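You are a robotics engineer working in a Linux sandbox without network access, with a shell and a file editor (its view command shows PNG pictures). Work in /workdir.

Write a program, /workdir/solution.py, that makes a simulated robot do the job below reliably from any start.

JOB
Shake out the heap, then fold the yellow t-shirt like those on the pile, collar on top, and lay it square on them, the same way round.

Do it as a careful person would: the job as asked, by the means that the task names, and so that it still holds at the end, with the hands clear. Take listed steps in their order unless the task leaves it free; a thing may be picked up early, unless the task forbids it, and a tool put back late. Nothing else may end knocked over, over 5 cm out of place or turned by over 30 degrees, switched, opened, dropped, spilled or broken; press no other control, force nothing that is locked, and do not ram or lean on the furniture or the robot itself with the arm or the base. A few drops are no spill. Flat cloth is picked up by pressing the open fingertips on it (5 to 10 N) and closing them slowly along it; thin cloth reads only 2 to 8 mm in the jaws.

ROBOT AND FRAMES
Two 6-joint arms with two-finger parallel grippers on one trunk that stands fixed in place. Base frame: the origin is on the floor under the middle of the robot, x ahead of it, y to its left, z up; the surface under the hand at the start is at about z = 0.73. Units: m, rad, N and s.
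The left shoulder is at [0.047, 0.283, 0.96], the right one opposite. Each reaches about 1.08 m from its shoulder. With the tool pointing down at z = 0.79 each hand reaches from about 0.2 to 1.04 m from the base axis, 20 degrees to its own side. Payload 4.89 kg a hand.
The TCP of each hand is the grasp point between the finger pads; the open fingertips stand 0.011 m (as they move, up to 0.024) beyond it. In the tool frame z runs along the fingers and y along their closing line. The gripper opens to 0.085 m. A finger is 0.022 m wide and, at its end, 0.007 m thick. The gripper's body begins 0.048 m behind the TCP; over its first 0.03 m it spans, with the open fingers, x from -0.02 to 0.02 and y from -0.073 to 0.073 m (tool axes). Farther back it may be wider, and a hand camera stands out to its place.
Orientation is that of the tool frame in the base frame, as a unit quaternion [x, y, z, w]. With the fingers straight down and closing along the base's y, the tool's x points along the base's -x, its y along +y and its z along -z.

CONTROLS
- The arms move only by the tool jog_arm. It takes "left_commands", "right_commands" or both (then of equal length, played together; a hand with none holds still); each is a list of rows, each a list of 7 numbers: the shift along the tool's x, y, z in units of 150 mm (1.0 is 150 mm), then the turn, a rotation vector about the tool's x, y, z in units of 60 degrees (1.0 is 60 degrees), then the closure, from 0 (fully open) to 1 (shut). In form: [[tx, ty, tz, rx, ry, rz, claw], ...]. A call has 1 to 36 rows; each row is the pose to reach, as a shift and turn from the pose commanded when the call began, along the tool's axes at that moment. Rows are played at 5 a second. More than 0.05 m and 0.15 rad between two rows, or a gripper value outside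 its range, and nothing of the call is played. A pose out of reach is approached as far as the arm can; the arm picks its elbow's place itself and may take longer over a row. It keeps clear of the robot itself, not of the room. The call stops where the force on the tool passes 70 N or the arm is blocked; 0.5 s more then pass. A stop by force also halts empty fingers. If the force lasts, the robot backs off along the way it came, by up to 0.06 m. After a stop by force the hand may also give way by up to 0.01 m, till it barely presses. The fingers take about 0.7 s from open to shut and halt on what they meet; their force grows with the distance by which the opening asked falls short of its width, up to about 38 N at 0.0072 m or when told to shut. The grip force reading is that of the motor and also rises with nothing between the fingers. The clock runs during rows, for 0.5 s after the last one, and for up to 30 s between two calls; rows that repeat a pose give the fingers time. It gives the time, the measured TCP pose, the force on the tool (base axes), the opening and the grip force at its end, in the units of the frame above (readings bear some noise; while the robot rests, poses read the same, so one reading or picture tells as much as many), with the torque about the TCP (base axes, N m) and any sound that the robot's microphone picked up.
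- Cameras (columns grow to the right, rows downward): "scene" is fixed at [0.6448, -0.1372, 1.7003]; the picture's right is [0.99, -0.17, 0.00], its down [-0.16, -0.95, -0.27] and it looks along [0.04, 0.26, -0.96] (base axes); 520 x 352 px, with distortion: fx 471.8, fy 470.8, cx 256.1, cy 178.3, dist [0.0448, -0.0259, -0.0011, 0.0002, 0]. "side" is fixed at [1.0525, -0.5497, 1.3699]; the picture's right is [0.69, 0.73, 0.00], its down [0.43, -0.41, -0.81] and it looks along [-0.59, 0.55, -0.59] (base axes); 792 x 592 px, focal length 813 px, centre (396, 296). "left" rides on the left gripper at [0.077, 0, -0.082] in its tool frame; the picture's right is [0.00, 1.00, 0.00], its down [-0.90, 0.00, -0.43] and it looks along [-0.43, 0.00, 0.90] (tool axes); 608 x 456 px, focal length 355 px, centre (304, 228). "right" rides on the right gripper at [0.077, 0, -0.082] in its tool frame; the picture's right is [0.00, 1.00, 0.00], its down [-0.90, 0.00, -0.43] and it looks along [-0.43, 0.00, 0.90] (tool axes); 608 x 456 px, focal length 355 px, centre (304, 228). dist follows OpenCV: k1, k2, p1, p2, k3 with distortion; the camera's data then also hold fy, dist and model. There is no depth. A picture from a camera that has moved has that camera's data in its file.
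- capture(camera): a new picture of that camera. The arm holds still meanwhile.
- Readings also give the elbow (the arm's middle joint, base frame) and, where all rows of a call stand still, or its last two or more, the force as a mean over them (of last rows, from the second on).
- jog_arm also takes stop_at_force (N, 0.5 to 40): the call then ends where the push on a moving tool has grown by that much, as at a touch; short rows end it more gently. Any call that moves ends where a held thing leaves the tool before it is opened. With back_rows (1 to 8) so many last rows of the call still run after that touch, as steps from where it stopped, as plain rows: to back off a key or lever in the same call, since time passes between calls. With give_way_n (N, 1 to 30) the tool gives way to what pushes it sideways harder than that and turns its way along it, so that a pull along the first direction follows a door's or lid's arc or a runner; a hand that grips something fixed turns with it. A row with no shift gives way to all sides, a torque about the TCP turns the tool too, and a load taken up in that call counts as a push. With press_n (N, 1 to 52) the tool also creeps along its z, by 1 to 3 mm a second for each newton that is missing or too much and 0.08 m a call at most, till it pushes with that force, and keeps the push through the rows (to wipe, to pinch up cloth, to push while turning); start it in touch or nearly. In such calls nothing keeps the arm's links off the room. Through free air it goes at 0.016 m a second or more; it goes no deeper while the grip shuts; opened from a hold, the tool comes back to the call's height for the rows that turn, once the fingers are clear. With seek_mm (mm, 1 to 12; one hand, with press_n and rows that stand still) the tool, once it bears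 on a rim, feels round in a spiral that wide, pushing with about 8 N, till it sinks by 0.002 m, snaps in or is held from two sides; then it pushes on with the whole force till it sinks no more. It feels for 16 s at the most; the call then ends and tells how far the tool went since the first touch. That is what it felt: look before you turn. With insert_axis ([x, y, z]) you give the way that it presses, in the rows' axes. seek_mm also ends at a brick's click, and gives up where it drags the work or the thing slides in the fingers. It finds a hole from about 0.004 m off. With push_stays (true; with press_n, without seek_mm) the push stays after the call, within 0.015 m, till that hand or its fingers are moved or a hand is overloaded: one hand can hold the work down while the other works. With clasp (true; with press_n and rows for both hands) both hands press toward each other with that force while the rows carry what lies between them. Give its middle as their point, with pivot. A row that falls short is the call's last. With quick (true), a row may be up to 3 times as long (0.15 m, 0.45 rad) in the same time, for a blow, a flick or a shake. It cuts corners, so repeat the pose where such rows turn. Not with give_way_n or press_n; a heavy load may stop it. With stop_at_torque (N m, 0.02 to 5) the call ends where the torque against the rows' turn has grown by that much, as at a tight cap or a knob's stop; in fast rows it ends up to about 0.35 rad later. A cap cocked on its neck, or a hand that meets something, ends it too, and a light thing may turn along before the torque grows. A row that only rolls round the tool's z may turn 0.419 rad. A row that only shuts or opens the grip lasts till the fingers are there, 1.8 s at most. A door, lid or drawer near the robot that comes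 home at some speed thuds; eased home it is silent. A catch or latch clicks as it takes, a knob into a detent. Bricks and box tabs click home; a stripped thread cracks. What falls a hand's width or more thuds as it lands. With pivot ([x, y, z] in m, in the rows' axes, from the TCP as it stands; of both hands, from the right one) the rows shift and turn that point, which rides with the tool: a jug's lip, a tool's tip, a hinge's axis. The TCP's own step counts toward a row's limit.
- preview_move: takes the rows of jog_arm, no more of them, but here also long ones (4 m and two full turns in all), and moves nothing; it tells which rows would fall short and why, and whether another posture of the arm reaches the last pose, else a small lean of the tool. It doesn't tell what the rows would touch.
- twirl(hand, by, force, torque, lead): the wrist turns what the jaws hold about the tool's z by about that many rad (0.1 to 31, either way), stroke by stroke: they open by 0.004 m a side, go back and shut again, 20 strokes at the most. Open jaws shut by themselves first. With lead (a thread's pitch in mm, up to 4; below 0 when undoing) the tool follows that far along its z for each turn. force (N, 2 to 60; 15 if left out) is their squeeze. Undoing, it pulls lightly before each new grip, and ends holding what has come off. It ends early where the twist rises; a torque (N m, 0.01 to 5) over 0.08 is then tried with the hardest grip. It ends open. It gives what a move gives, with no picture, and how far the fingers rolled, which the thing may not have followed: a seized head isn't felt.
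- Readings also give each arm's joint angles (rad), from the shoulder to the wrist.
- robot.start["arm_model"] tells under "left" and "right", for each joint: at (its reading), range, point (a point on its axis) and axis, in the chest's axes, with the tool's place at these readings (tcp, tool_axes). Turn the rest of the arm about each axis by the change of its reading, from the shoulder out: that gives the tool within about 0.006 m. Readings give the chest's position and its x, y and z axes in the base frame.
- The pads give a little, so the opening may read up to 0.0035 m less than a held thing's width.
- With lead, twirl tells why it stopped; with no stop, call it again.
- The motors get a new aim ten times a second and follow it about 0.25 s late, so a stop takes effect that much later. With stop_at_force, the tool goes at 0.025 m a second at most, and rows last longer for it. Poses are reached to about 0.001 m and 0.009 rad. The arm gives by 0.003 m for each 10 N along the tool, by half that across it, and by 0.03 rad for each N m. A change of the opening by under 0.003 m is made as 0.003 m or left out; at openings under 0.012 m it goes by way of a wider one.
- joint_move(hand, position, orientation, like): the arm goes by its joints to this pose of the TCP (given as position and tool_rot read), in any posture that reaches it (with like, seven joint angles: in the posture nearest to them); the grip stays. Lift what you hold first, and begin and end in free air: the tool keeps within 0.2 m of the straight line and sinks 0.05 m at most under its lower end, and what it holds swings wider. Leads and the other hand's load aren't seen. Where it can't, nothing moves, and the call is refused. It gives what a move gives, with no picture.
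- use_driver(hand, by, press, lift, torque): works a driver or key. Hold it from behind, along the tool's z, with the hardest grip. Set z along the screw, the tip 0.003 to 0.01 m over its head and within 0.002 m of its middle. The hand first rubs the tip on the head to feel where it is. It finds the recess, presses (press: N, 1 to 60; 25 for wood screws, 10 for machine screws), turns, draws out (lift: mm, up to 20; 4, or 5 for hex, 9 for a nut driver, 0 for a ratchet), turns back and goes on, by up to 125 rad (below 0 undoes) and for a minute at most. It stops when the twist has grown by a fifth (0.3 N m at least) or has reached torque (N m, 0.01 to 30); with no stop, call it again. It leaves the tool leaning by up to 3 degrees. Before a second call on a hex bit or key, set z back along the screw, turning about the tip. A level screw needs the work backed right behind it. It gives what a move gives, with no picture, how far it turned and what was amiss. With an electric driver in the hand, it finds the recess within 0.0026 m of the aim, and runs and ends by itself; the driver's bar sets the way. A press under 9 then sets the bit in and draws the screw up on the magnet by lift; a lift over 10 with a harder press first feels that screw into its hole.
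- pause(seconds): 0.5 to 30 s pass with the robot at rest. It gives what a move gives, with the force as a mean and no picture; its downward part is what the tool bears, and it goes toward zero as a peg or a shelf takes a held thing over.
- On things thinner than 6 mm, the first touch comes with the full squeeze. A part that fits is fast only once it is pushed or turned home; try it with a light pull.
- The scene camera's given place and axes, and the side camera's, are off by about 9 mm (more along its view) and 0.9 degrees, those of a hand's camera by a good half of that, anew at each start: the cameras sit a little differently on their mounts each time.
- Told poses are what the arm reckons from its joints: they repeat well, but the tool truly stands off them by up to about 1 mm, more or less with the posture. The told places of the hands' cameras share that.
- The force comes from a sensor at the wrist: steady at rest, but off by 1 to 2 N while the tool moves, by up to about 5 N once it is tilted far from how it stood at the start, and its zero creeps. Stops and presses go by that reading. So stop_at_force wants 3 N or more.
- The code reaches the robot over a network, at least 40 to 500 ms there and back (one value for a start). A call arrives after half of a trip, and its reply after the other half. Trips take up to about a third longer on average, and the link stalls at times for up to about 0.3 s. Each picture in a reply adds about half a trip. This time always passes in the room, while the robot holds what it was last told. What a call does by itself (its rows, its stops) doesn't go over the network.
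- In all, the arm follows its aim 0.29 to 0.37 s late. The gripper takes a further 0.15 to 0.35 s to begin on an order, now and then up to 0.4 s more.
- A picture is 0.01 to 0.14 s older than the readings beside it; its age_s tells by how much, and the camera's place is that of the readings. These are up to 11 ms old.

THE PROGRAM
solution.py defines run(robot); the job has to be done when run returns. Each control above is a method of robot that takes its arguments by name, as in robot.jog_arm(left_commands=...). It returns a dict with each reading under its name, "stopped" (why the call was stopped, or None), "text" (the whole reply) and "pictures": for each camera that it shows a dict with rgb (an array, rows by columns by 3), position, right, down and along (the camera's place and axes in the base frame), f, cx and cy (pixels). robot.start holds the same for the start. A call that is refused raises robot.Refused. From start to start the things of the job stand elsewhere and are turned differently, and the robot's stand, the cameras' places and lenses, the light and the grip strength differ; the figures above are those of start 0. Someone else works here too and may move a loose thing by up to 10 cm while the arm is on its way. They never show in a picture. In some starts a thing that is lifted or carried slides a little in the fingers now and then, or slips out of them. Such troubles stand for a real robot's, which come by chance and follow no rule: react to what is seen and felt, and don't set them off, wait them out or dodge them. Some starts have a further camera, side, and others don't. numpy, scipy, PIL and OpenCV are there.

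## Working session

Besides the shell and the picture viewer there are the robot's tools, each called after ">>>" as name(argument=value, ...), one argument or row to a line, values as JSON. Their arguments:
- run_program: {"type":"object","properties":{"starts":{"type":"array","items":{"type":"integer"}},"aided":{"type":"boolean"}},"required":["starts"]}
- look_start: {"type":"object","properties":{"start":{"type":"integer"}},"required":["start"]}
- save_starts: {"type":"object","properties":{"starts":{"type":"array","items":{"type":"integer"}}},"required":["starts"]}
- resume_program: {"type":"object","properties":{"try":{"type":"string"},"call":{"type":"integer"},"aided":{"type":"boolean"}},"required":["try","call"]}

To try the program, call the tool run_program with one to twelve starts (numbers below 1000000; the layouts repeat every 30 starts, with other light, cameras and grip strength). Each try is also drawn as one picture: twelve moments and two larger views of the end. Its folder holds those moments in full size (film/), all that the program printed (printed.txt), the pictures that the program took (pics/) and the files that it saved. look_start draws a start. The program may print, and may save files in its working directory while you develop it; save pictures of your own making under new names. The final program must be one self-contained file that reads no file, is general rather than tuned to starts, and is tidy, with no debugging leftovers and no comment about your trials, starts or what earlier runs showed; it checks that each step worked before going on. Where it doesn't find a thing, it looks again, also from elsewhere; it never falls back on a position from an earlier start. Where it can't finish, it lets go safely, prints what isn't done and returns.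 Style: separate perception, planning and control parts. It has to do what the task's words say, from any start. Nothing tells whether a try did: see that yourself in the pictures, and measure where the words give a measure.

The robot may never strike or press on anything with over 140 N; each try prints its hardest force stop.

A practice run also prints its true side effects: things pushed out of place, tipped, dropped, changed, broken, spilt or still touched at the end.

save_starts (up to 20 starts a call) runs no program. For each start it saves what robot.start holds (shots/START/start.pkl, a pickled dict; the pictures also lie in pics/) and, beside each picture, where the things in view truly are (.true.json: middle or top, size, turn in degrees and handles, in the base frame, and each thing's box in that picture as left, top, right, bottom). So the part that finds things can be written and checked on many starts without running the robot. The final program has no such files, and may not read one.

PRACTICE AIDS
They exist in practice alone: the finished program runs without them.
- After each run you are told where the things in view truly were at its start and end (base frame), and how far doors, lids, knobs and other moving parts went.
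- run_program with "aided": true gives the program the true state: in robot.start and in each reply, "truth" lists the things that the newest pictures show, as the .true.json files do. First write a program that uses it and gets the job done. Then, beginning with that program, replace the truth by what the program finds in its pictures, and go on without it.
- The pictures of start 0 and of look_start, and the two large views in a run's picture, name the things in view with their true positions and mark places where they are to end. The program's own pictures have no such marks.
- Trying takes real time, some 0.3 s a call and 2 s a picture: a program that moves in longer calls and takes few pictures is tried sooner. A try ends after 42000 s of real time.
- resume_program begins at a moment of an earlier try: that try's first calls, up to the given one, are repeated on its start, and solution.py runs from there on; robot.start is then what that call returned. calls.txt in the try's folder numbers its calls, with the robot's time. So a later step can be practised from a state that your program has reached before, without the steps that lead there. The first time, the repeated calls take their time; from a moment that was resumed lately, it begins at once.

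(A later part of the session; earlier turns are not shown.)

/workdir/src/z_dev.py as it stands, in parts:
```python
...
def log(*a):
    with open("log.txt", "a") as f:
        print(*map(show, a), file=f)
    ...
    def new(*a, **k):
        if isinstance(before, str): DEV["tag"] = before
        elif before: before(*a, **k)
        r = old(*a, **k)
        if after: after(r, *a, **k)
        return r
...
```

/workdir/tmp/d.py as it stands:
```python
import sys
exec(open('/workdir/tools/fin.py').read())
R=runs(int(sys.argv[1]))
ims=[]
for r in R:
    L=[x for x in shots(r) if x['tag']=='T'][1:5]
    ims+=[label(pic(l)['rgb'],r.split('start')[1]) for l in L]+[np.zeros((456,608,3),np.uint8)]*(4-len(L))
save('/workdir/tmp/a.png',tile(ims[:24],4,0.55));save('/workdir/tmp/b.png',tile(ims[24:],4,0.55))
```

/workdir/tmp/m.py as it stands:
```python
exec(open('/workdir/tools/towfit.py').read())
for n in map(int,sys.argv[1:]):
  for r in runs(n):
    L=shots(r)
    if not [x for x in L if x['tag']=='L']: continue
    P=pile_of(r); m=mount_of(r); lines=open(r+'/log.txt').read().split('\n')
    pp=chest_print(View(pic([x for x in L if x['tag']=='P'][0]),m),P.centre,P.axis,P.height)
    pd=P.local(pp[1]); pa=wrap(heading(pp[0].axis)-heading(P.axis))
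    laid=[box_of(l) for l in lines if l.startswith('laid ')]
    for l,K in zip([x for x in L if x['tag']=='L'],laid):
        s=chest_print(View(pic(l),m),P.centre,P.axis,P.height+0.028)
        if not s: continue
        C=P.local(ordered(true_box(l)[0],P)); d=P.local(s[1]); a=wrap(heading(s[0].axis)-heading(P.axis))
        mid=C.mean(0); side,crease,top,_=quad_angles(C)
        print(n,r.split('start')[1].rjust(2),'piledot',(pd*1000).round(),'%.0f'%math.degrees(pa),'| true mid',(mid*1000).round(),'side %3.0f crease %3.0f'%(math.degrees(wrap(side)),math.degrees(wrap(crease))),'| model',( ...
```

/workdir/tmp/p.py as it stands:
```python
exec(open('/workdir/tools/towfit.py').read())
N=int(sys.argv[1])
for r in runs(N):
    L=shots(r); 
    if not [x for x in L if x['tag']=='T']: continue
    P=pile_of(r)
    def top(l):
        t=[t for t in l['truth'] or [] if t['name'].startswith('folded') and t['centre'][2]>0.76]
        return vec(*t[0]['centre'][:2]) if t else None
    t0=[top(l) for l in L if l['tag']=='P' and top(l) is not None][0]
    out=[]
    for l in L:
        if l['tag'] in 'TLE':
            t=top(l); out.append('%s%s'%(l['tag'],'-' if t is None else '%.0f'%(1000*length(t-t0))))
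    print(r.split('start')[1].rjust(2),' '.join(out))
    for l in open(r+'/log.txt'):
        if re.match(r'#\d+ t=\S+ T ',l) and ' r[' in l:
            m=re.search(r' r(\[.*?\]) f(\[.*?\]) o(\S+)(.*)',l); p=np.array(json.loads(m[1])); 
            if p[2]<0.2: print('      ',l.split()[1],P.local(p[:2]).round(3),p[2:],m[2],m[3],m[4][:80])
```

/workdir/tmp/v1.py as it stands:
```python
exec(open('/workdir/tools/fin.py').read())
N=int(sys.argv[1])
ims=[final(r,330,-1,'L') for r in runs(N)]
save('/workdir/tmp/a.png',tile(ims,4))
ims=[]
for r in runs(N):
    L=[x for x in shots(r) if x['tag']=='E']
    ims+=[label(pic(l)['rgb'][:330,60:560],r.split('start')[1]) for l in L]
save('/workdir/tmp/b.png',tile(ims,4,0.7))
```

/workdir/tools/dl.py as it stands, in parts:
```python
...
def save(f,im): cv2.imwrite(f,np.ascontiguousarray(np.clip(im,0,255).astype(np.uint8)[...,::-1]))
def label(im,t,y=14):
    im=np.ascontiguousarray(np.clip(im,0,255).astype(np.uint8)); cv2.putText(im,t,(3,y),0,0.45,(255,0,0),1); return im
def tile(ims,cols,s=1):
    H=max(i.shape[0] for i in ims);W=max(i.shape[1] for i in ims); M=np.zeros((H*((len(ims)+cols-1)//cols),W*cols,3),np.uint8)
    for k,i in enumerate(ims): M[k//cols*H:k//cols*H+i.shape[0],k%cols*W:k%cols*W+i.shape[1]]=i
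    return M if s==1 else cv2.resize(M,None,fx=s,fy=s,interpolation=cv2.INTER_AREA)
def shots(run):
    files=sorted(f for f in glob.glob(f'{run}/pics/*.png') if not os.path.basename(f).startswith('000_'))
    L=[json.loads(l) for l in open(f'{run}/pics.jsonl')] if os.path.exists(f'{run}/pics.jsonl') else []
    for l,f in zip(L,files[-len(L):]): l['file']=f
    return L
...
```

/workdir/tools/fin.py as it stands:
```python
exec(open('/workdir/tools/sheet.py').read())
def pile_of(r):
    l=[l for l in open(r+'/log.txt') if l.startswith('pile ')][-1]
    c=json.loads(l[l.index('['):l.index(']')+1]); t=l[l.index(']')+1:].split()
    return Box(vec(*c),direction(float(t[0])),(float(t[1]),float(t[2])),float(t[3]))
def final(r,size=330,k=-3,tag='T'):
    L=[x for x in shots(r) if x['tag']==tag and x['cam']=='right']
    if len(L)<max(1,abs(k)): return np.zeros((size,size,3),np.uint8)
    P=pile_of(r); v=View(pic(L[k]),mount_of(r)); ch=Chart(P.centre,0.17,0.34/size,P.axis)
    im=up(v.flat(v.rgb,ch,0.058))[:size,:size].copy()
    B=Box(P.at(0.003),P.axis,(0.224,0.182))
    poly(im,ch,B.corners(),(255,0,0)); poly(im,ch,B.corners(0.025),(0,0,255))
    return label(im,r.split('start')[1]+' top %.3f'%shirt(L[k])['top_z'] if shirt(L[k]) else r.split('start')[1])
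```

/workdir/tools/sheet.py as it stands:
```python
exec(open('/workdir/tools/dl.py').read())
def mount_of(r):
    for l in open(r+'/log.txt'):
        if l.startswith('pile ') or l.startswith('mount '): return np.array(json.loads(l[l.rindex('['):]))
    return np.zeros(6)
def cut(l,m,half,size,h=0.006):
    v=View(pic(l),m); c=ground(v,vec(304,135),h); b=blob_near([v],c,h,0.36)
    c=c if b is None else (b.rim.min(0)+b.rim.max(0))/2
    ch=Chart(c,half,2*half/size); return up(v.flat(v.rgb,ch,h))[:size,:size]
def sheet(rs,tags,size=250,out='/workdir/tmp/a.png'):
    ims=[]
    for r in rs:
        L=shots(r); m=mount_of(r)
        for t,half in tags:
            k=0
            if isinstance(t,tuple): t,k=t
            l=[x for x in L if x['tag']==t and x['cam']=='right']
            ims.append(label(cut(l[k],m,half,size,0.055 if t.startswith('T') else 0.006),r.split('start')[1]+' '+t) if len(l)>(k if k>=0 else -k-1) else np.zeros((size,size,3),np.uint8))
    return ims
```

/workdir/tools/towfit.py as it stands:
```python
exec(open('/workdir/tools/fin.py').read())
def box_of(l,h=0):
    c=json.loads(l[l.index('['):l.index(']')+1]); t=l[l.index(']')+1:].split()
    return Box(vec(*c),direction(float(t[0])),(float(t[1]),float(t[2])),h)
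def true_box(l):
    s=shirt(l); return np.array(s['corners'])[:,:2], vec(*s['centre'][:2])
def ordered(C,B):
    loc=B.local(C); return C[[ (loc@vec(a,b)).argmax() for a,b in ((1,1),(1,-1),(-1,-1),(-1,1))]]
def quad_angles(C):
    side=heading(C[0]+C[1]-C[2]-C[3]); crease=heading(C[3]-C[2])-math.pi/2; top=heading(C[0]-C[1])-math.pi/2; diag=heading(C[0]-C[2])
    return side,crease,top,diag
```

```bash
cd /workdir; ls runs | grep -E "^0(19|20)" | tr '\n' ' '; echo; python3 tmp/v1.py 20; python3 tmp/p.py 20 | grep -v "^   "; python3 tmp/m.py 20; for s in 62 20 2; do cat runs/020_start$s/printed.txt; done
```

```text
020_start122 020_start16 020_start18 020_start2 020_start20 020_start23 020_start32 020_start5 020_start62 020_start7 020_start8 020_start92 
 2 T- T0 T0 T0 T0 L0 L1 E1 E1
 5 T- T0 T0 T0 T0 L1 E1 E1
 7 T- T0 T0 T0 T0 L0 E0 E0
 8 T- T0 T0 T0 T0 L0 E0 E0
16 T- T0 T0 T0 T1 L1 E1 E1
18 T- T0 T0 T1 T1 L1 E1 E1
20 T0 T0 T0 T0 T1 L1 L9 E9 E9
23 T0 T0 T0 T0 T1 L1 E1 E1
32 T- T0 T0 T0 T0 L0 E0 E0
92 T- T0 T0 T0 T1 L1 E1 E1
122 T- T0 T0 T0 T0 L0 E0 E0
20  2 piledot [-21.  -1.] 1 | true mid [  4. -19.] side  -5 crease  -5 | model [ -0. -25.] | print [ 12. -24.]  -3 | [[118, 56], [101, -111], [-107, -92], [-94, 71]]
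20  2 piledot [-21.  -1.] 1 | true mid [ -0. -14.] side  -2 crease  -7 | model [ -7. -17.] | print [  6. -16.]  -1 | [[102, 75], [98, -108], [-110, -89], [-90, 67]]
20  5 piledot [-21.   1.] 1 | true mid [0. 1.] side   4 crease   0 | model [  4. -11.] | print [ 10. -11.]   2 | [[92, 98], [110, -80], [-100, -81], [-101, 68]]
20  7 piledot [-21.  -0.] 1 | true mid [-3. -2.] side   4 crease   3 | model [-2. -5.] | print [11.  1.]   4 | [[96, 104], [108, -92], [-105, -86], [-112, 66]]
20  8 piledot [-21.  -1.] 2 | true mid [-1.  3.] side   2 crease   2 | model [-1. -4.] | print [12.  0.]   3 | [[101, 96], [108, -82], [-104, -82], [-108, 80]]
20 16 piledot [-21.   0.] 0 | true mid [ 3. -1.] side  -0 crease   0 | model [ 1. -6.] | print [11. -7.]   4 | [[106, 103], [100, -105], [-97, -92], [-97, 91]]
20 18 piledot [-20.   0.] 1 | true mid [ 2. -4.] side  -1 crease   5 | model [ 0. -8.] | print [ 11. -11.]   0 | [[103, 83], [109, -92], [-95, -87], [-109, 81]]
20 20 piledot [-21.  -0.] 1 | true mid [ 10. -19.] side -10 crease  -8 | model [ 11. -21.] | print [ 25. -18.]  -8 | [[118, 51], [99, -123], [-100, -89], [-76, 85]]
20 20 piledot [-21.  -0.] 1 | true mid [-21.  41.] side  14 crease  -2 | model [-27.  50.] | print [-13.  50.]  19 | [[48, 140], [88, -12], [-113, -50], [-107, 87]]
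20 23 piledot [-21.  -1.] 1 | true mid [ 8. -7.] side  -4 crease  -8 | model [  4. -13.] | print [ 18. -16.]  -4 | [[118, 78], [106, -108], [-107, -82], [-84, 83]]
20 32 piledot [-20.  -0.] 2 | true mid [3. 5.] side   4 crease   3 | model [5. 1.] | print [18.  3.]   4 | [[97, 103], [113, -78], [-93, -86], [-103, 82]]
20 92 piledot [-20.  -0.] 1 | true mid [12. -5.] side  -2 crease  -5 | model [12. -7.] | print [25. -9.]  -6 | [[123, 82], [111, -102], [-99, -81], [-86, 79]]
20 122 piledot [-20.  -0.] 1 | true mid [ 6. -2.] side  -0 crease   5 | model [ 5. -4.] | print [16. -2.]  -0 | [[110, 87], [112, -91], [-92, -89], [-106, 86]]
Not done: folding the shirt, laying it square on the pile; the shirt does not come to lie neatly folded.
Not done: laying it square on the pile; a corner lies 0.091 m off the pile's.
The shirt lies folded on the pile.
```

View /workdir/tmp/a.png

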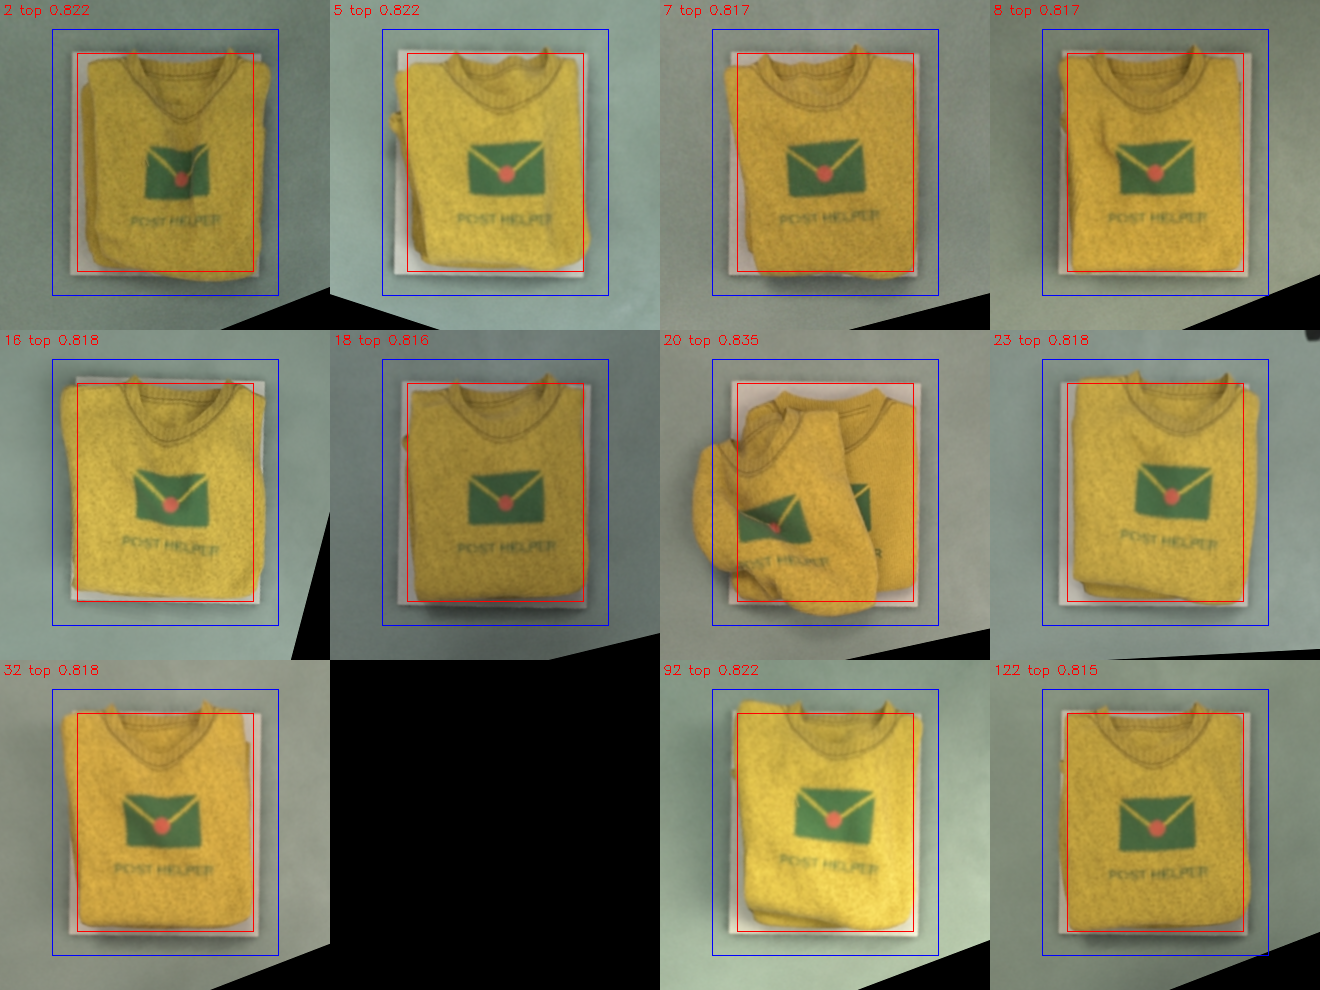

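```bash
cd /workdir; cut -c1-230 runs/020_start62/log.txt | tail -42; cat tmp/v2.py tmp/x.py
```

```text
#18 PIC 9 S1 {"lies_open": 0.2, "top_z": 0.841}
shift 0.0063
#19 t=42.7 S1 8 rows 583s l[0.791, -0.106, 0.002, -0.921, 0.305, 0.001] f[0.0, 0.0, 4.0] o0.0051 r[0.917, -0.267, 0.002, 1.614, 0.298, -0.001] f[-0.0, -0.0, 6.0] o0.0032
#20 t=48.2 S1 18 rows 310s l[0.83, -0.097, 0.37, -1.572, 0.902, -0.003] f[3.0, 0.0, -1.0] o0.0048 r[0.829, -0.474, 0.37, 1.569, 0.599, -0.001] f[1.0, 0.0, 0.0] o0.0032
#21 t=50.4 S1 6 rows 121s l[0.83, -0.097, 0.37, -1.572, 0.902, -0.003] f[4.0, 0.0, -1.0] o0.0048 r[0.829, -0.473, 0.37, 1.569, 0.601, -0.001] f[1.0, -0.0, -0.0] o0.0032
#22 t=55.7 S1 19 rows 334s l[0.529, -0.081, 0.096, -1.57, 0.6, -0.003] f[3.0, 0.0, -1.0] o0.0294 r[0.529, -0.491, 0.096, 1.568, 0.601, -0.004] f[1.0, -0.0, -0.0] o0.0304
#23 t=60.0 S1 14 rows 13s l[0.5, 0.299, 0.28, -0.6, 0.1, 0.002] f[0.0, 0.0, -0.0] o0.0509 r[0.666, -0.285, 0.444, 0.0, -0.152, -0.002] f[1.0, -0.0, -0.0] o0.0851
#24 PIC 10 S1 {"lies_open": 0.64, "top_z": 0.772}
#25 t=65.3 S2 14 rows 14s l[0.759, -0.106, 0.075, -1.519, 0.298, 0.001] f[1.0, 0.0, -1.0] o0.0416 r[0.773, -0.4, 0.074, -1.516, -0.298, -0.0] f[1.0, 0.0, -0.0] o0.0403
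#26 PIC 11 S2 {"lies_open": 0.64, "top_z": 0.772}
shift 0.004
#27 t=72.8 S2 6 rows 230s l[0.758, -0.106, 0.003, -1.519, 0.305, -0.001] f[0.0, 0.0, 5.0] o0.0032 r[0.775, -0.4, 0.003, -1.517, -0.298, 0.005] f[1.0, 0.0, 8.0] o0.0035
#28 t=81.7 S2 36 rows 224s l[0.533, -0.281, 0.21, -0.171, 0.3, -0.402] f[2.0, 0.0, 0.0] o0.0029 r[0.822, -0.333, 0.21, -0.174, -0.146, 0.149] f[0.0, -0.0, -0.0] o0.0035
#29 t=86.6 S2 13 rows 87s l[0.562, -0.063, 0.094, -0.178, 0.298, 0.0] f[-1.0, 1.0, 1.0] o0.0301 r[0.87, -0.118, 0.094, -0.176, -0.002, 0.004] f[0.0, 0.0, 0.0] o0.0304
#30 t=90.6 S2 16 rows 8s l[0.5, 0.299, 0.28, -0.602, 0.102, -0.006] f[1.0, 0.0, 0.0] o0.0499 r[0.685, -0.277, 0.547, 1.57, -0.149, -0.004] f[0.0, 0.0, -0.0] o0.0851
#31 PIC 12 S2 {"lies_open": 0.88, "top_z": 0.767}
shirt [0.6925, -0.2776] -1.7191 0.4032 0.3160 0.0000 0.1312 2 [0.157, 0.158, 0.159, 0.191, 0.156]
#32 t=95.1 F1 14 rows 11s l[0.575, -0.067, 0.074, -1.721, -0.15, -0.003] f[-1.0, 1.0, 1.0] o0.0301 r[0.487, -0.338, 0.075, 1.42, -0.149, 0.002] f[0.0, 0.0, 0.0] o0.0301
#33 PIC 13 F1 {"lies_open": 0.88, "top_z": 0.767}
shift 0.004
#34 t=99.5 F1 6 rows 107s l[0.577, -0.068, 0.003, -1.719, -0.146, 0.009] f[1.0, -0.0, 8.0] o0.0029 r[0.489, -0.337, 0.003, 1.418, -0.149, -0.004] f[1.0, -0.0, 8.0] o0.0032
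#35 t=104.9 F1 20 rows 172s l[0.614, -0.079, 0.091, -1.723, 0.152, -0.697] f[0.0, -0.0, 0.0] o0.0218 r[0.613, -0.35, 0.094, 1.426, -0.145, 0.696] f[1.0, -1.0, 0.0] o0.0221
#36 t=109.2 F1 14 rows 13s l[0.5, 0.3, 0.279, -0.603, 0.102, 0.002] f[1.0, 1.0, 0.0] o0.0512 r[0.656, -0.273, 0.443, 0.0, -0.146, -0.004] f[1.0, -0.0, -0.0] o0.0848
#37 PIC 14 F1 {"lies_open": 0.74, "top_z": 0.766}
shirt [0.6284, -0.2486] -1.5981 0.4032 0.3160 0.0000 0.1079 0 [0.081, 0.091, 0.102, 0.115, 0.12]
shirt [0.6284, -0.2486] -1.5981 0.4032 0.3160 0.0000 0.1079 2 [0.157, 0.158, 0.158, 0.228, 0.177]
#38 t=113.5 F2 14 rows 12s l[0.78, -0.069, 0.074, -1.599, -0.151, -0.001] f[-1.0, 1.0, 0.0] o0.0301 r[0.844, -0.351, 0.075, 1.541, -0.153, -0.002] f[-0.0, 0.0, 0.0] o0.0301
#39 PIC 15 F2 {"lies_open": 0.74, "top_z": 0.766}
shift 0.0045
#40 t=120.9 F2 6 rows 208s l[0.78, -0.07, 0.003, -1.597, -0.144, 0.004] f[-3.0, 1.0, 8.0] o0.0029 r[0.845, -0.351, 0.003, 1.545, -0.146, -0.0] f[-2.0, 0.0, 7.0] o0.0035
#41 t=125.4 F2 16 rows 115s l[0.656, -0.071, 0.09, -1.597, -0.15, 0.7] f[-3.0, 2.0, 1.0] o0.0218 r[0.585, -0.338, 0.094, 1.542, -0.148, -0.698] f[-1.0, 0.0, -1.0] o0.0224
#42 t=129.1 F2 14 rows 14s l[0.5, 0.3, 0.28, -0.6, 0.102, -0.004] f[0.0, 1.0, 0.0] o0.0506 r[0.635, -0.249, 0.365, -0.002, -0.15, -0.0] f[0.0, -0.0, -0.0] o0.0851
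#43 PIC 16 F2 {"lies_open": 0.53, "top_z": 0.768}
shirt [0.6328, -0.245] -1.6184 0.4032 0.3160 0.0000 0.0776 0 [0.083, 0.088, 0.092, 0.093, 0.092]
strip [0.627, -0.243] -1.6380 0.4132 0.1959 0.0000 0.8512
#44 t=134.2 X 18 rows 13s l[0.522, -0.4, 0.045, -0.067, 0.452, 0.001] f[-1.0, 2.0, 1.0] o0.0358 r[0.698, -0.422, 0.045, -0.067, -0.301, 0.004] f[1.0, 0.0, 0.0] o0.0352
#45 PIC 17 X {"lies_open": 0.53, "top_z": 0.768}
shift 0.0045
#46 t=138.1 X 5 rows 95s r[0.7, -0.421, 0.004, -0.066, -0.298, 0.006] f[0.0, 3.0, 12.0] o0.0032 l[0.524, -0.4, 0.004, -0.066, 0.452, -0.001] f[-1.0, 3.0, 9.0] o0.0026
#47 t=144.5 X 25 rows 201s r[0.744, 0.017, 0.087, -0.07, -0.001, -0.211] f[-0.0, 0.0, 0.0] o0.0605 l[0.535, 0.021, 0.088, -0.066, 0.302, -0.209] f[1.0, 1.0, -0.0] o0.0605
#48 t=148.0 X 10 rows 16s l[0.5, 0.387, 0.279, -0.6, 0.101, -0.0] f[0.0, 0.0, -0.0] o0.0506 r[0.647, -0.114, 0.325, 0.0, -0.146, -0.002] f[1.0, -0.0, -0.0] o0.0851
#49 PIC 18 X {"lies_open": 0.31, "top_z": 0.767}
import sys
exec(open('/workdir/tools/fin.py').read())
R=runs(int(sys.argv[1]))
if len(sys.argv)>2: R=[r for r in R if r.split('start')[1] in sys.argv[2:]]
T=[(('S2',-1),.26),(('F1',-1),.26),(('F2',-1),.24),(('X',-1),.16),]
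ims=sheet(R[:6],T,300)
save('/workdir/tmp/a.png',tile(ims,4))
if R[6:]:
    ims=sheet(R[6:],T,300)
    save('/workdir/tmp/b.png',tile(ims,4))
import sys
exec(open('/workdir/tools/fin.py').read())
ims=[]
for s in sys.argv[2:]:
    r='/workdir/runs/%03d_start%s'%(int(sys.argv[1]),s); m=mount_of(r)
    L=[x for x in shots(r) if x['tag'] in('F1','F2','X') and x['tcp'][2]>0.95]
    ims+=[label(cut(l,m,0.25,300),s+' '+l['tag']) for l in L]; ims+=[np.zeros((300,300,3),np.uint8)]*(-len(ims)%5)
save('/workdir/tmp/a.png',tile(ims,5))
```

```bash
cd /workdir; cat > tmp/y.py <<'EOF'
import sys
exec(open('/workdir/tools/fin.py').read())
ims=[]
for s in sys.argv[2:]:
    r='/workdir/runs/%03d_start%s'%(int(sys.argv[1]),s); m=mount_of(r)
    L=[x for x in shots(r) if x['tag'] in('S2','F1','F2','X') and x['tcp'][2]>0.95]
    ims+=[label(cut(l,m,0.26,330),s+' '+l['tag']) for l in L]; ims+=[np.zeros((330,330,3),np.uint8)]*(-len(ims)%4)
save('/workdir/tmp/b.png',tile(ims,4))
EOF
python3 tmp/y.py 20 62 2 122; grep -v "^rows\|^#.*rows" runs/020_start20/log.txt | tail -32 | cut -c1-200; python3 tmp/d.py 20
```

```text
#43 PIC 16 F2 {"lies_open": 0.5, "top_z": 0.763}
shirt [0.5928, -0.0875] -1.5516 0.4008 0.3183 0.0000 0.0735 0 [0.082, 0.084, 0.086, 0.086, 0.085]
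strip [0.5892, -0.0785] -1.5867 0.4283 0.1802 0.0000 0.9122
#45 PIC 17 X {"lies_open": 0.5, "top_z": 0.763}
shift 0.0028
#49 PIC 18 X {"lies_open": 0.27, "top_z": 0.77}
#51 PIC 19 P {"lies_open": 0.27, "top_z": 0.77}
#53 PIC 20 K {"lies_open": 0.27, "top_z": 0.77}
packet [0.5893, 0.0545] 1.5974 0.2159 0.1790 0.0000 [-0.0061, 0.0025] 0.8941
tow -1 [1.0, 0.8, 0.8, 0.01, -0.8, -0.8, -0.8, -0.8, -0.8, -0.8, -0.8, -0.8, -0.35] 0.0064 0.0123
#55 PIC 21 T {"lies_open": 0.27, "top_z": 0.77}
shift 0.008
#58 PIC 22 T {"lies_open": 0.26, "top_z": 0.818}
bearing -0.305
tow -1.0 [0.28, -0.77, -0.7, -0.58, -0.43, -0.27, -0.14, -0.05, 0.0] 0.0055 0.0068
#60 PIC 23 T {"lies_open": 0.19, "top_z": 0.92}
bearing None
#62 PIC 24 T {"lies_open": 0.18, "top_z": 0.936}
bearing None
#64 PIC 25 T {"lies_open": 0.23, "top_z": 0.897}
bearing -0.0983
tow -1.0 [0.06, -0.16, 0.08, 0.26] 0.0176 -0.0665
#67 PIC 26 L {"lies_open": 0.27, "top_z": 0.82}
laid [0.6649, -0.4868] -0.3463 0.2159 0.1790 0.0000 [0.0105, -0.0215] -0.1385 0.0373 0.0284
tow 1 [0.02, 0.27, 0.27, 0.28] 0.0229 -0.1114
tow -1 [0.01, 0.06, 0.07, 0.07] 0.0397 -0.1366
#72 PIC 27 L {"lies_open": 0.22, "top_z": 0.835}
laid [0.6429, -0.4092] 0.1324 0.2159 0.1790 0.0000 [-0.027, 0.0498] 0.3402 0.091 0.0471
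tow 1 [0.01, -0.8, -0.8, -0.8] 0.1039 0.3748
tow -1 [0.04, 0.8, 0.16, -0.57] 0.0935 0.4198
#74 PIC 28 E {"lies_open": 0.22, "top_z": 0.835}
#76 PIC 29 E {"lies_open": 0.22, "top_z": 0.835}
```

View /workdir/tmp/b.png

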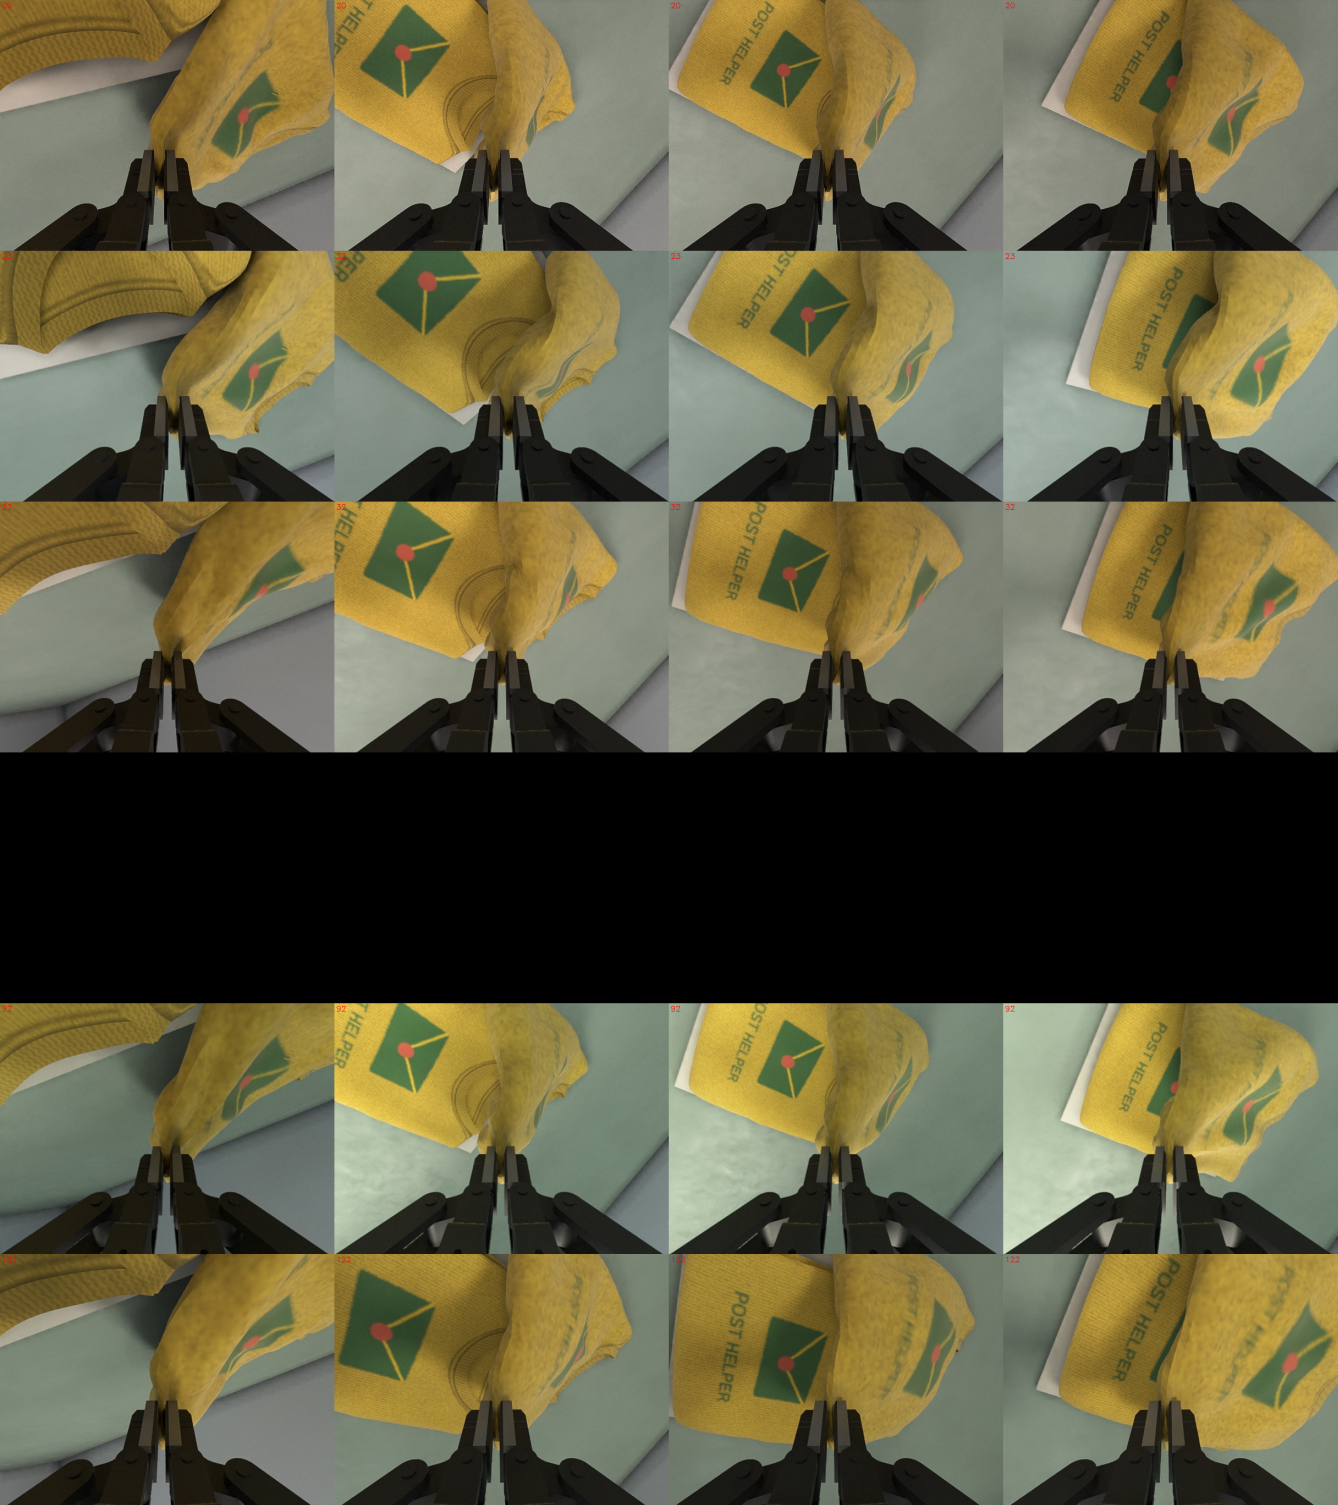

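```bash
cd /workdir; python3 tmp/y.py 20 62 2 122; cp tmp/b.png tmp/y.png; grep -h "^bearing\|^variant" runs/020_start{2,5,7,8,16,18,23,32,92,122}/log.txt | tr '\n' ' ' | sed 's/variant/\nvariant/g; s/bearing//g'; echo; for s in 2 5 7 8 16 18 20 23 32 92 122 62; do echo -n "$s: "; grep -h "^strip\|^packet" runs/020_start$s/log.txt | cut -d']' -f2- | tr '\n' '|'; echo; done
```

```text
variant {'TOW_PEAK': 0.11, 'TOW_SLOPE': 1.2}  None  None  None  0.3341 
variant {'TOW_PEAK': 0.14, 'TOW_SLOPE': 1.5}  -0.2911  -0.1018  None  0.3996 
variant {'TOW_PEAK': 0.11, 'TOW_SLOPE': 1.2}  -0.1657  -0.0656  0.0093  0.0324 
variant {}  -0.1407  -0.0054  0.0579  0.0428 
variant {'TOW_PEAK': 0.11, 'TOW_SLOPE': 1.2}  -0.2786  None  -0.0569  0.1479 
variant {}  -0.3485  -0.0456  0.039  0.0116 
variant {'TOW_PEAK': 0.11, 'TOW_SLOPE': 1.2}  -0.205  None  -0.1282  -0.0224 
variant {'TOW_PEAK': 0.11, 'TOW_SLOPE': 1.2}  -0.3338  -0.0668  -0.0151  0.0603 
variant {'TOW_PEAK': 0.14, 'TOW_SLOPE': 1.5}  -0.3331  None  -0.041  0.0773 
variant {}  -0.4709  -0.1269  0.0665  0.0351 
2:  -1.7055 0.4185 0.1760 0.0000 0.9284| 1.6791 0.2295 0.1744 0.0000 [-0.009, -0.0002] 0.8792|
5:  -1.6995 0.4070 0.1752 0.0000 0.9212| 1.4538 0.2120 0.1733 0.0000 [-0.0142, 0.0003] 0.9302|
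7:  -1.5517 0.4215 0.1673 0.0000 0.9118| 1.6421 0.2292 0.1808 0.0000 [-0.0072, 0.0064] 0.8854|
8:  -1.7195 0.4209 0.1744 0.0000 0.9041| 1.4195 0.2225 0.1785 0.0000 [-0.008, 0.0046] 0.8897|
16:  -1.8672 0.4192 0.1900 0.0000 0.8707| 1.2991 0.2136 0.1904 0.0000 [-0.0106, -0.0004] 0.8909|
18:  -1.8049 0.4192 0.1758 0.0000 0.9201| 1.3163 0.2173 0.1784 0.0000 [-0.0097, -0.0031] 0.925|
20:  -1.5867 0.4283 0.1802 0.0000 0.9122| 1.5974 0.2159 0.1790 0.0000 [-0.0061, 0.0025] 0.8941|
23:  -1.5761 0.4236 0.1740 0.0000 0.9201| 1.6550 0.2310 0.1775 0.0000 [-0.0066, -0.004] 0.9015|
32:  -1.7298 0.4234 0.1738 0.0000 0.9295| 1.4522 0.2304 0.1754 0.0000 [-0.007, 0.0026] 0.9035|
92:  -1.6965 0.4201 0.1706 0.0000 0.9122| 1.5227 0.2241 0.1730 0.0000 [-0.0073, -0.0022] 0.9236|
122:  -1.7086 0.4273 0.1776 0.0000 0.945| 1.3880 0.2232 0.1789 0.0000 [-0.009, 0.0022] 0.9137|
62:  -1.6380 0.4132 0.1959 0.0000 0.8512|
```

View /workdir/tmp/y.png

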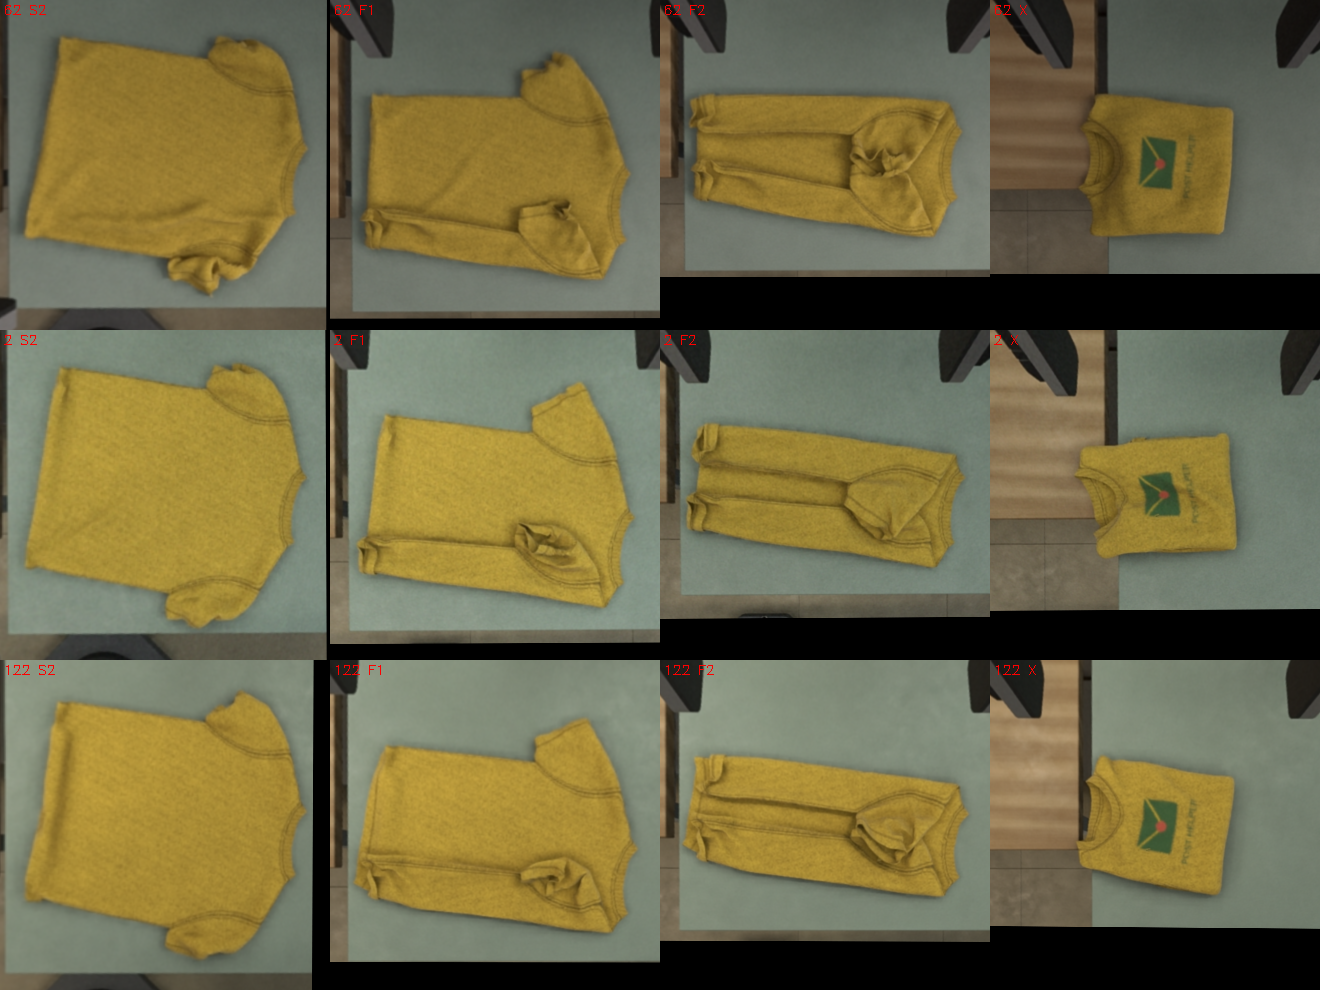

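```bash
cd /workdir; grep "^#" runs/020_start20/log.txt | tail -13 | cut -c1-220; ls runs/020_start20 runs/020_start20/film; cat tmp/l.py; python3 - <<'EOF'
import glob,re,json
for r in sorted(glob.glob('runs/01[3-7]_*')+glob.glob('runs/020_*')):
    L=open(r+'/log.txt').read().split('\n')
    t=[l for l in L if l.startswith('table')]
    S=[l for l in L if l.startswith('shirt')]
    if len(S)<4 or not t: continue
    e=[json.loads(l[l.rindex('['):]) for l in S]
    st=[l for l in L if l.startswith('strip')]
    print(r[5:], t[0].split()[-1], 'pre',e[0][3], 'F1',e[1][0],e[1][3:], 'F2',e[-1][0],e[-1][3:], st[0].split()[5] if st else '', len(S))
EOF
```

```text
#64 PIC 25 T {"lies_open": 0.23, "top_z": 0.897}
#65 t=192.6 T 11 rows 72s r[0.534, -0.529, 0.152, -1.229, -0.0, 0.599] f[0.0, 0.0, -1.0] o0.0352
#66 t=196.1 L 12 rows 7s l[0.5, 0.3, 0.28, -0.6, 0.097, -0.001] f[-1.0, 0.0, 0.0] o0.0508 r[0.666, -0.464, 0.364, 0.002, -0.156, -0.002] f[-0.0, 0.0, 0.0] o0.0851
#67 PIC 26 L {"lies_open": 0.27, "top_z": 0.82}
#68 t=199.5 T 8 rows 7s l[0.5, 0.3, 0.28, -0.6, 0.099, -0.003] f[-1.0, 0.0, 1.0] o0.0508 r[0.598, -0.379, 0.124, 0.549, -0.002, 0.001] f[0.0, 0.0, 1.0] o0.0515
#69 t=206.5 T 6 rows 288s r[0.599, -0.375, 0.059, 0.553, 0.007, 0.004] f[-4.0, 13.0, 27.0] o0.0044
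#70 t=209.7 T 8 rows 105s r[0.587, -0.371, 0.159, 0.575, 0.0, -0.134] f[-0.0, 0.0, -0.0] o0.0352
#71 t=212.0 L 6 rows 7s l[0.5, 0.3, 0.28, -0.6, 0.099, -0.003] f[-1.0, -1.0, 0.0] o0.0508 r[0.665, -0.464, 0.365, -0.002, -0.15, 0.004] f[-1.0, 0.0, -0.0] o0.0851
#72 PIC 27 L {"lies_open": 0.22, "top_z": 0.835}
#73 t=214.9 E 6 rows 6s l[0.5, 0.3, 0.28, -0.6, 0.099, -0.003] f[-1.0, -0.0, 0.0] o0.0508 r[0.505, -0.463, 0.246, 0.002, 0.456, 0.001] f[0.0, -0.0, -1.0] o0.0851
#74 PIC 28 E {"lies_open": 0.22, "top_z": 0.835}
#75 t=219.4 E 14 rows 9s l[0.5, 0.3, 0.28, -0.6, 0.099, -0.003] f[-0.0, -0.0, 1.0] o0.0508 r[0.659, -0.332, 0.201, -1.571, 0.5, 0.0] f[-1.0, 0.0, 1.0] o0.0851
#76 PIC 29 E {"lies_open": 0.22, "top_z": 0.835}
runs/020_start20:
calls.txt
film
film.png
log.txt
pics
pics.jsonl
printed.txt
solution.py

runs/020_start20/film:
00_0s.png
01_15s.png
02_36s.png
03_52s.png
04_66s.png
05_83s.png
06_107s.png
07_125s.png
08_145s.png
09_164s.png
10_207s.png
11_220s.png
import sys
exec(open('/workdir/tools/fin.py').read())
ims=[]
for r in runs(int(sys.argv[1])):
    n=len([x for x in shots(r) if x['tag']=='L'])
    if n>1 or len(sys.argv)>2: ims+=[final(r,330,k,'L') for k in range(n)]+[np.zeros((330,330,3),np.uint8)]*(4-n)
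save('/workdir/tmp/a.png',tile(ims,4))
014_start0 0.13 pre 0.2 F1 0.081 [0.084, 0.084] F2 0.081 [0.084, 0.082] 0.1678 4
014_start13 0.05 pre 0.203 F1 0.09 [0.094, 0.095] F2 0.084 [0.09, 0.09] 0.1816 4
014_start14 0.05 pre 0.199 F1 0.08 [0.086, 0.086] F2 0.083 [0.082, 0.081] 0.1664 4
014_start16 0.05 pre 0.224 F1 0.085 [0.1, 0.101] F2 0.085 [0.09, 0.09] 0.1878 4
014_start18 0.0846 pre 0.225 F1 0.082 [0.084, 0.084] F2 0.088 [0.093, 0.091] 0.1777 4
014_start2 0.0688 pre 0.224 F1 0.084 [0.099, 0.102] F2 0.089 [0.085, 0.083] 0.1816 4
014_start23 0.0406 pre 0.226 F1 0.083 [0.082, 0.083] F2 0.084 [0.083, 0.084] 0.1665 4
014_start26 0.13 pre 0.198 F1 0.082 [0.083, 0.084] F2 0.081 [0.088, 0.089] 0.1697 4
014_start5 0.0688 pre 0.201 F1 0.094 [0.096, 0.096] F2 0.083 [0.083, 0.083] 0.1799 4
014_start6 0.13 pre 0.222 F1 0.081 [0.085, 0.086] F2 0.083 [0.084, 0.083] 0.1692 4
014_start7 0.0417 pre 0.197 F1 0.085 [0.093, 0.094] F2 0.085 [0.083, 0.081] 0.1752 4
014_start8 0.09 pre 0.194 F1 0.082 [0.085, 0.084] F2 0.086 [0.086, 0.087] 0.1712 4
015_start0 0.08 pre 0.208 F1 0.081 [0.098, 0.099] F2 0.081 [0.087, 0.085] 0.1812 4
015_start14 0.0 pre 0.224 F1 0.077 [0.09, 0.092] F2 0.084 [0.088, 0.088] 0.1765 4
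015_start16 0.08 pre 0.213 F1 0.09 [0.11, 0.113] F2 0.081 [0.083, 0.082] 0.1890 4
015_start18 0.0 pre 0.222 F1 0.079 [0.093, 0.094] F2 0.082 [0.091, 0.091] 0.1801 4
015_start2 0.08 pre 0.198 F1 0.092 [0.101, 0.106] F2 0.08 [0.083, 0.081] 0.1817 4
015_start20 0.0 pre 0.202 F1 0.083 [0.093, 0.096] F2 0.087 [0.09, 0.091] 0.1793 4
015_start23 0.0 pre 0.225 F1 0.082 [0.093, 0.094] F2 0.082 [0.09, 0.088] 0.1779 4
015_start26 0.0 pre 0.198 F1 0.071 [0.081, 0.081] F2 0.085 [0.093, 0.093] 0.1727 4
015_start5 0.08 pre 0.198 F1 0.082 [0.098, 0.101] F2 0.082 [0.09, 0.089] 0.1825 4
015_start6 0.0 pre 0.208 F1 0.076 [0.089, 0.092] F2 0.083 [0.085, 0.085] 0.1737 4
015_start7 0.08 pre 0.22 F1 0.082 [0.093, 0.092] F2 0.08 [0.088, 0.087] 0.1794 4
015_start8 0.0 pre 0.223 F1 0.081 [0.089, 0.088] F2 0.088 [0.093, 0.093] 0.1812 4
016_start1 0.0 pre 0.226 F1 0.082 [0.086, 0.088] F2 0.08 [0.084, 0.084] 0.1694 4
016_start14 0.0 pre 0.208 F1 0.079 [0.088, 0.09] F2 0.081 [0.084, 0.085] 0.1699 4
016_start16 0.08 pre 0.224 F1 0.094 [0.101, 0.099] F2 0.082 [0.088, 0.088] 0.1877 4
016_start18 0.0 pre 0.196 F1 0.083 [0.086, 0.086] F2 0.08 [0.089, 0.089] 0.1740 4
016_start19 0.0 pre 0.207 F1 0.081 [0.088, 0.088] F2 0.088 [0.092, 0.091] 0.1793 4
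016_start2 0.08 pre 0.23 F1 0.082 [0.1, 0.104] F2 0.083 [0.088, 0.087] 0.1837 4
016_start20 0.0 pre 0.196 F1 0.08 [0.082, 0.082] F2 0.082 [0.088, 0.088] 0.1689 4
016_start23 0.0 pre 0.222 F1 0.088 [0.091, 0.094] F2 0.085 [0.088, 0.087] 0.1782 4
016_start26 0.0 pre 0.208 F1 0.083 [0.091, 0.095] F2 0.086 [0.088, 0.087] 0.1776 4
016_start5 0.08 pre 0.196 F1 0.088 [0.091, 0.092] F2 0.085 [0.085, 0.084] 0.1765 4
016_start7 0.08 pre 0.193 F1 0.08 [0.086, 0.084] F2 0.08 [0.082, 0.082] 0.1690 4
016_start9 0.0 pre 0.224 F1 0.084 [0.095, 0.098] F2 0.087 [0.089, 0.087] 0.1808 4
017_start10 0.0 pre 0.215 F1 0.081 [0.089, 0.09] F2 0.088 [0.095, 0.094] 0.1824 4
017_start12 0.0 pre 0.193 F1 0.081 [0.087, 0.087] F2 0.082 [0.09, 0.09] 0.1755 4
017_start16 0.08 pre 0.23 F1 0.096 [0.098, 0.1] F2 0.086 [0.087, 0.087] 0.1848 4
017_start17 0.0 pre 0.196 F1 0.081 [0.08, 0.08] F2 0.08 [0.089, 0.09] 0.1697 4
017_start18 0.0 pre 0.206 F1 0.082 [0.088, 0.088] F2 0.081 [0.087, 0.086] 0.1736 4
017_start2 0.08 pre 0.223 F1 0.086 [0.092, 0.095] F2 0.08 [0.091, 0.09] 0.1798 4
017_start21 0.0 pre 0.223 F1 0.087 [0.093, 0.094] F2 0.091 [0.088, 0.086] 0.1801 4
017_start27 0.0 pre 0.197 F1 0.086 [0.091, 0.09] F2 0.068 [0.085, 0.095] 0.1810 6
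017_start29 0.0 pre 0.217 F1 0.081 [0.089, 0.091] F2 0.0 [0.071, 0.08] 0.1741 8
017_start3 0.0 pre 0.204 F1 0.08 [0.086, 0.088] F2 0.085 [0.087, 0.086] 0.1719 4
017_start4 0.0 pre 0.223 F1 0.082 [0.095, 0.096] F2 0.09 [0.093, 0.092] 0.1821 4
017_start9 0.0 pre 0.224 F1 0.092 [0.094, 0.096] F2 0.083 [0.084, 0.084] 0.1774 4
020_start122 0.08 pre 0.197 F1 0.081 [0.092, 0.093] F2 0.084 [0.086, 0.085] 0.1776 4
020_start16 0.08 pre 0.224 F1 0.083 [0.104, 0.108] F2 0.081 [0.093, 0.094] 0.1900 4
020_start18 0.0 pre 0.219 F1 0.082 [0.091, 0.093] F2 0.082 [0.086, 0.085] 0.1758 4
020_start2 0.08 pre 0.196 F1 0.089 [0.088, 0.089] F2 0.078 [0.088, 0.088] 0.1760 4
020_start20 0.0 pre 0.235 F1 0.08 [0.095, 0.095] F2 0.082 [0.086, 0.085] 0.1802 4
020_start23 0.0 pre 0.224 F1 0.08 [0.093, 0.095] F2 0.083 [0.082, 0.081] 0.1740 4
020_start32 0.08 pre 0.196 F1 0.08 [0.084, 0.086] F2 0.088 [0.09, 0.087] 0.1738 4
020_start5 0.08 pre 0.201 F1 0.084 [0.09, 0.091] F2 0.084 [0.087, 0.086] 0.1752 4
020_start62 0.08 pre 0.191 F1 0.081 [0.115, 0.12] F2 0.083 [0.093, 0.092] 0.1959 4
020_start7 0.08 pre 0.195 F1 0.079 [0.082, 0.082] F2 0.076 [0.088, 0.087] 0.1673 4
020_start8 0.0 pre 0.214 F1 0.074 [0.089, 0.091] F2 0.085 [0.089, 0.089] 0.1744 4
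020_start92 0.08 pre 0.197 F1 0.081 [0.088, 0.09] F2 0.083 [0.086, 0.084] 0.1706 4
```

```bash
cd /workdir; python3 tmp/l.py 20; python3 - <<'EOF'
from PIL import Image
a=Image.open('/workdir/tmp/a.png'); b=Image.open('/workdir/runs/020_start20/film/10_207s.png'); print(a.size,b.size)
c=Image.new('RGB',(660+b.size[0],max(a.size[1],b.size[1]))); c.paste(a.crop((0,0,660,a.size[1])),(0,0)); c.paste(b,(660,0)); c.save('/workdir/tmp/a.png')
EOF
grep -A1 "^#70" runs/020_start20/log.txt | cut -c1-900
```

```text
(1320, 660) (640, 400)
#70 t=209.7 T 8 rows 105s r[0.587, -0.371, 0.159, 0.575, 0.0, -0.134] f[-0.0, 0.0, -0.0] o0.0352
rows [[0.6, -0.384, 0.073, 0.56, -0.0, -0.038], [0.595, -0.38, 0.065, 0.569, -0.0, -0.083], [0.591, -0.376, 0.056, 0.578, -0.0, -0.134], [0.591, -0.376, 0.056, 0.578, -0.0, -0.134], [0.589, -0.373, 0.078, 0.578, -0.0, -0.134], [0.588, -0.371, 0.1, 0.578, -0.0, -0.134], [0.588, -0.371, 0.13, 0.578, -0.0, -0.134], [0.588, -0.371, 0.16, 0.578, -0.0, -0.134]]
```

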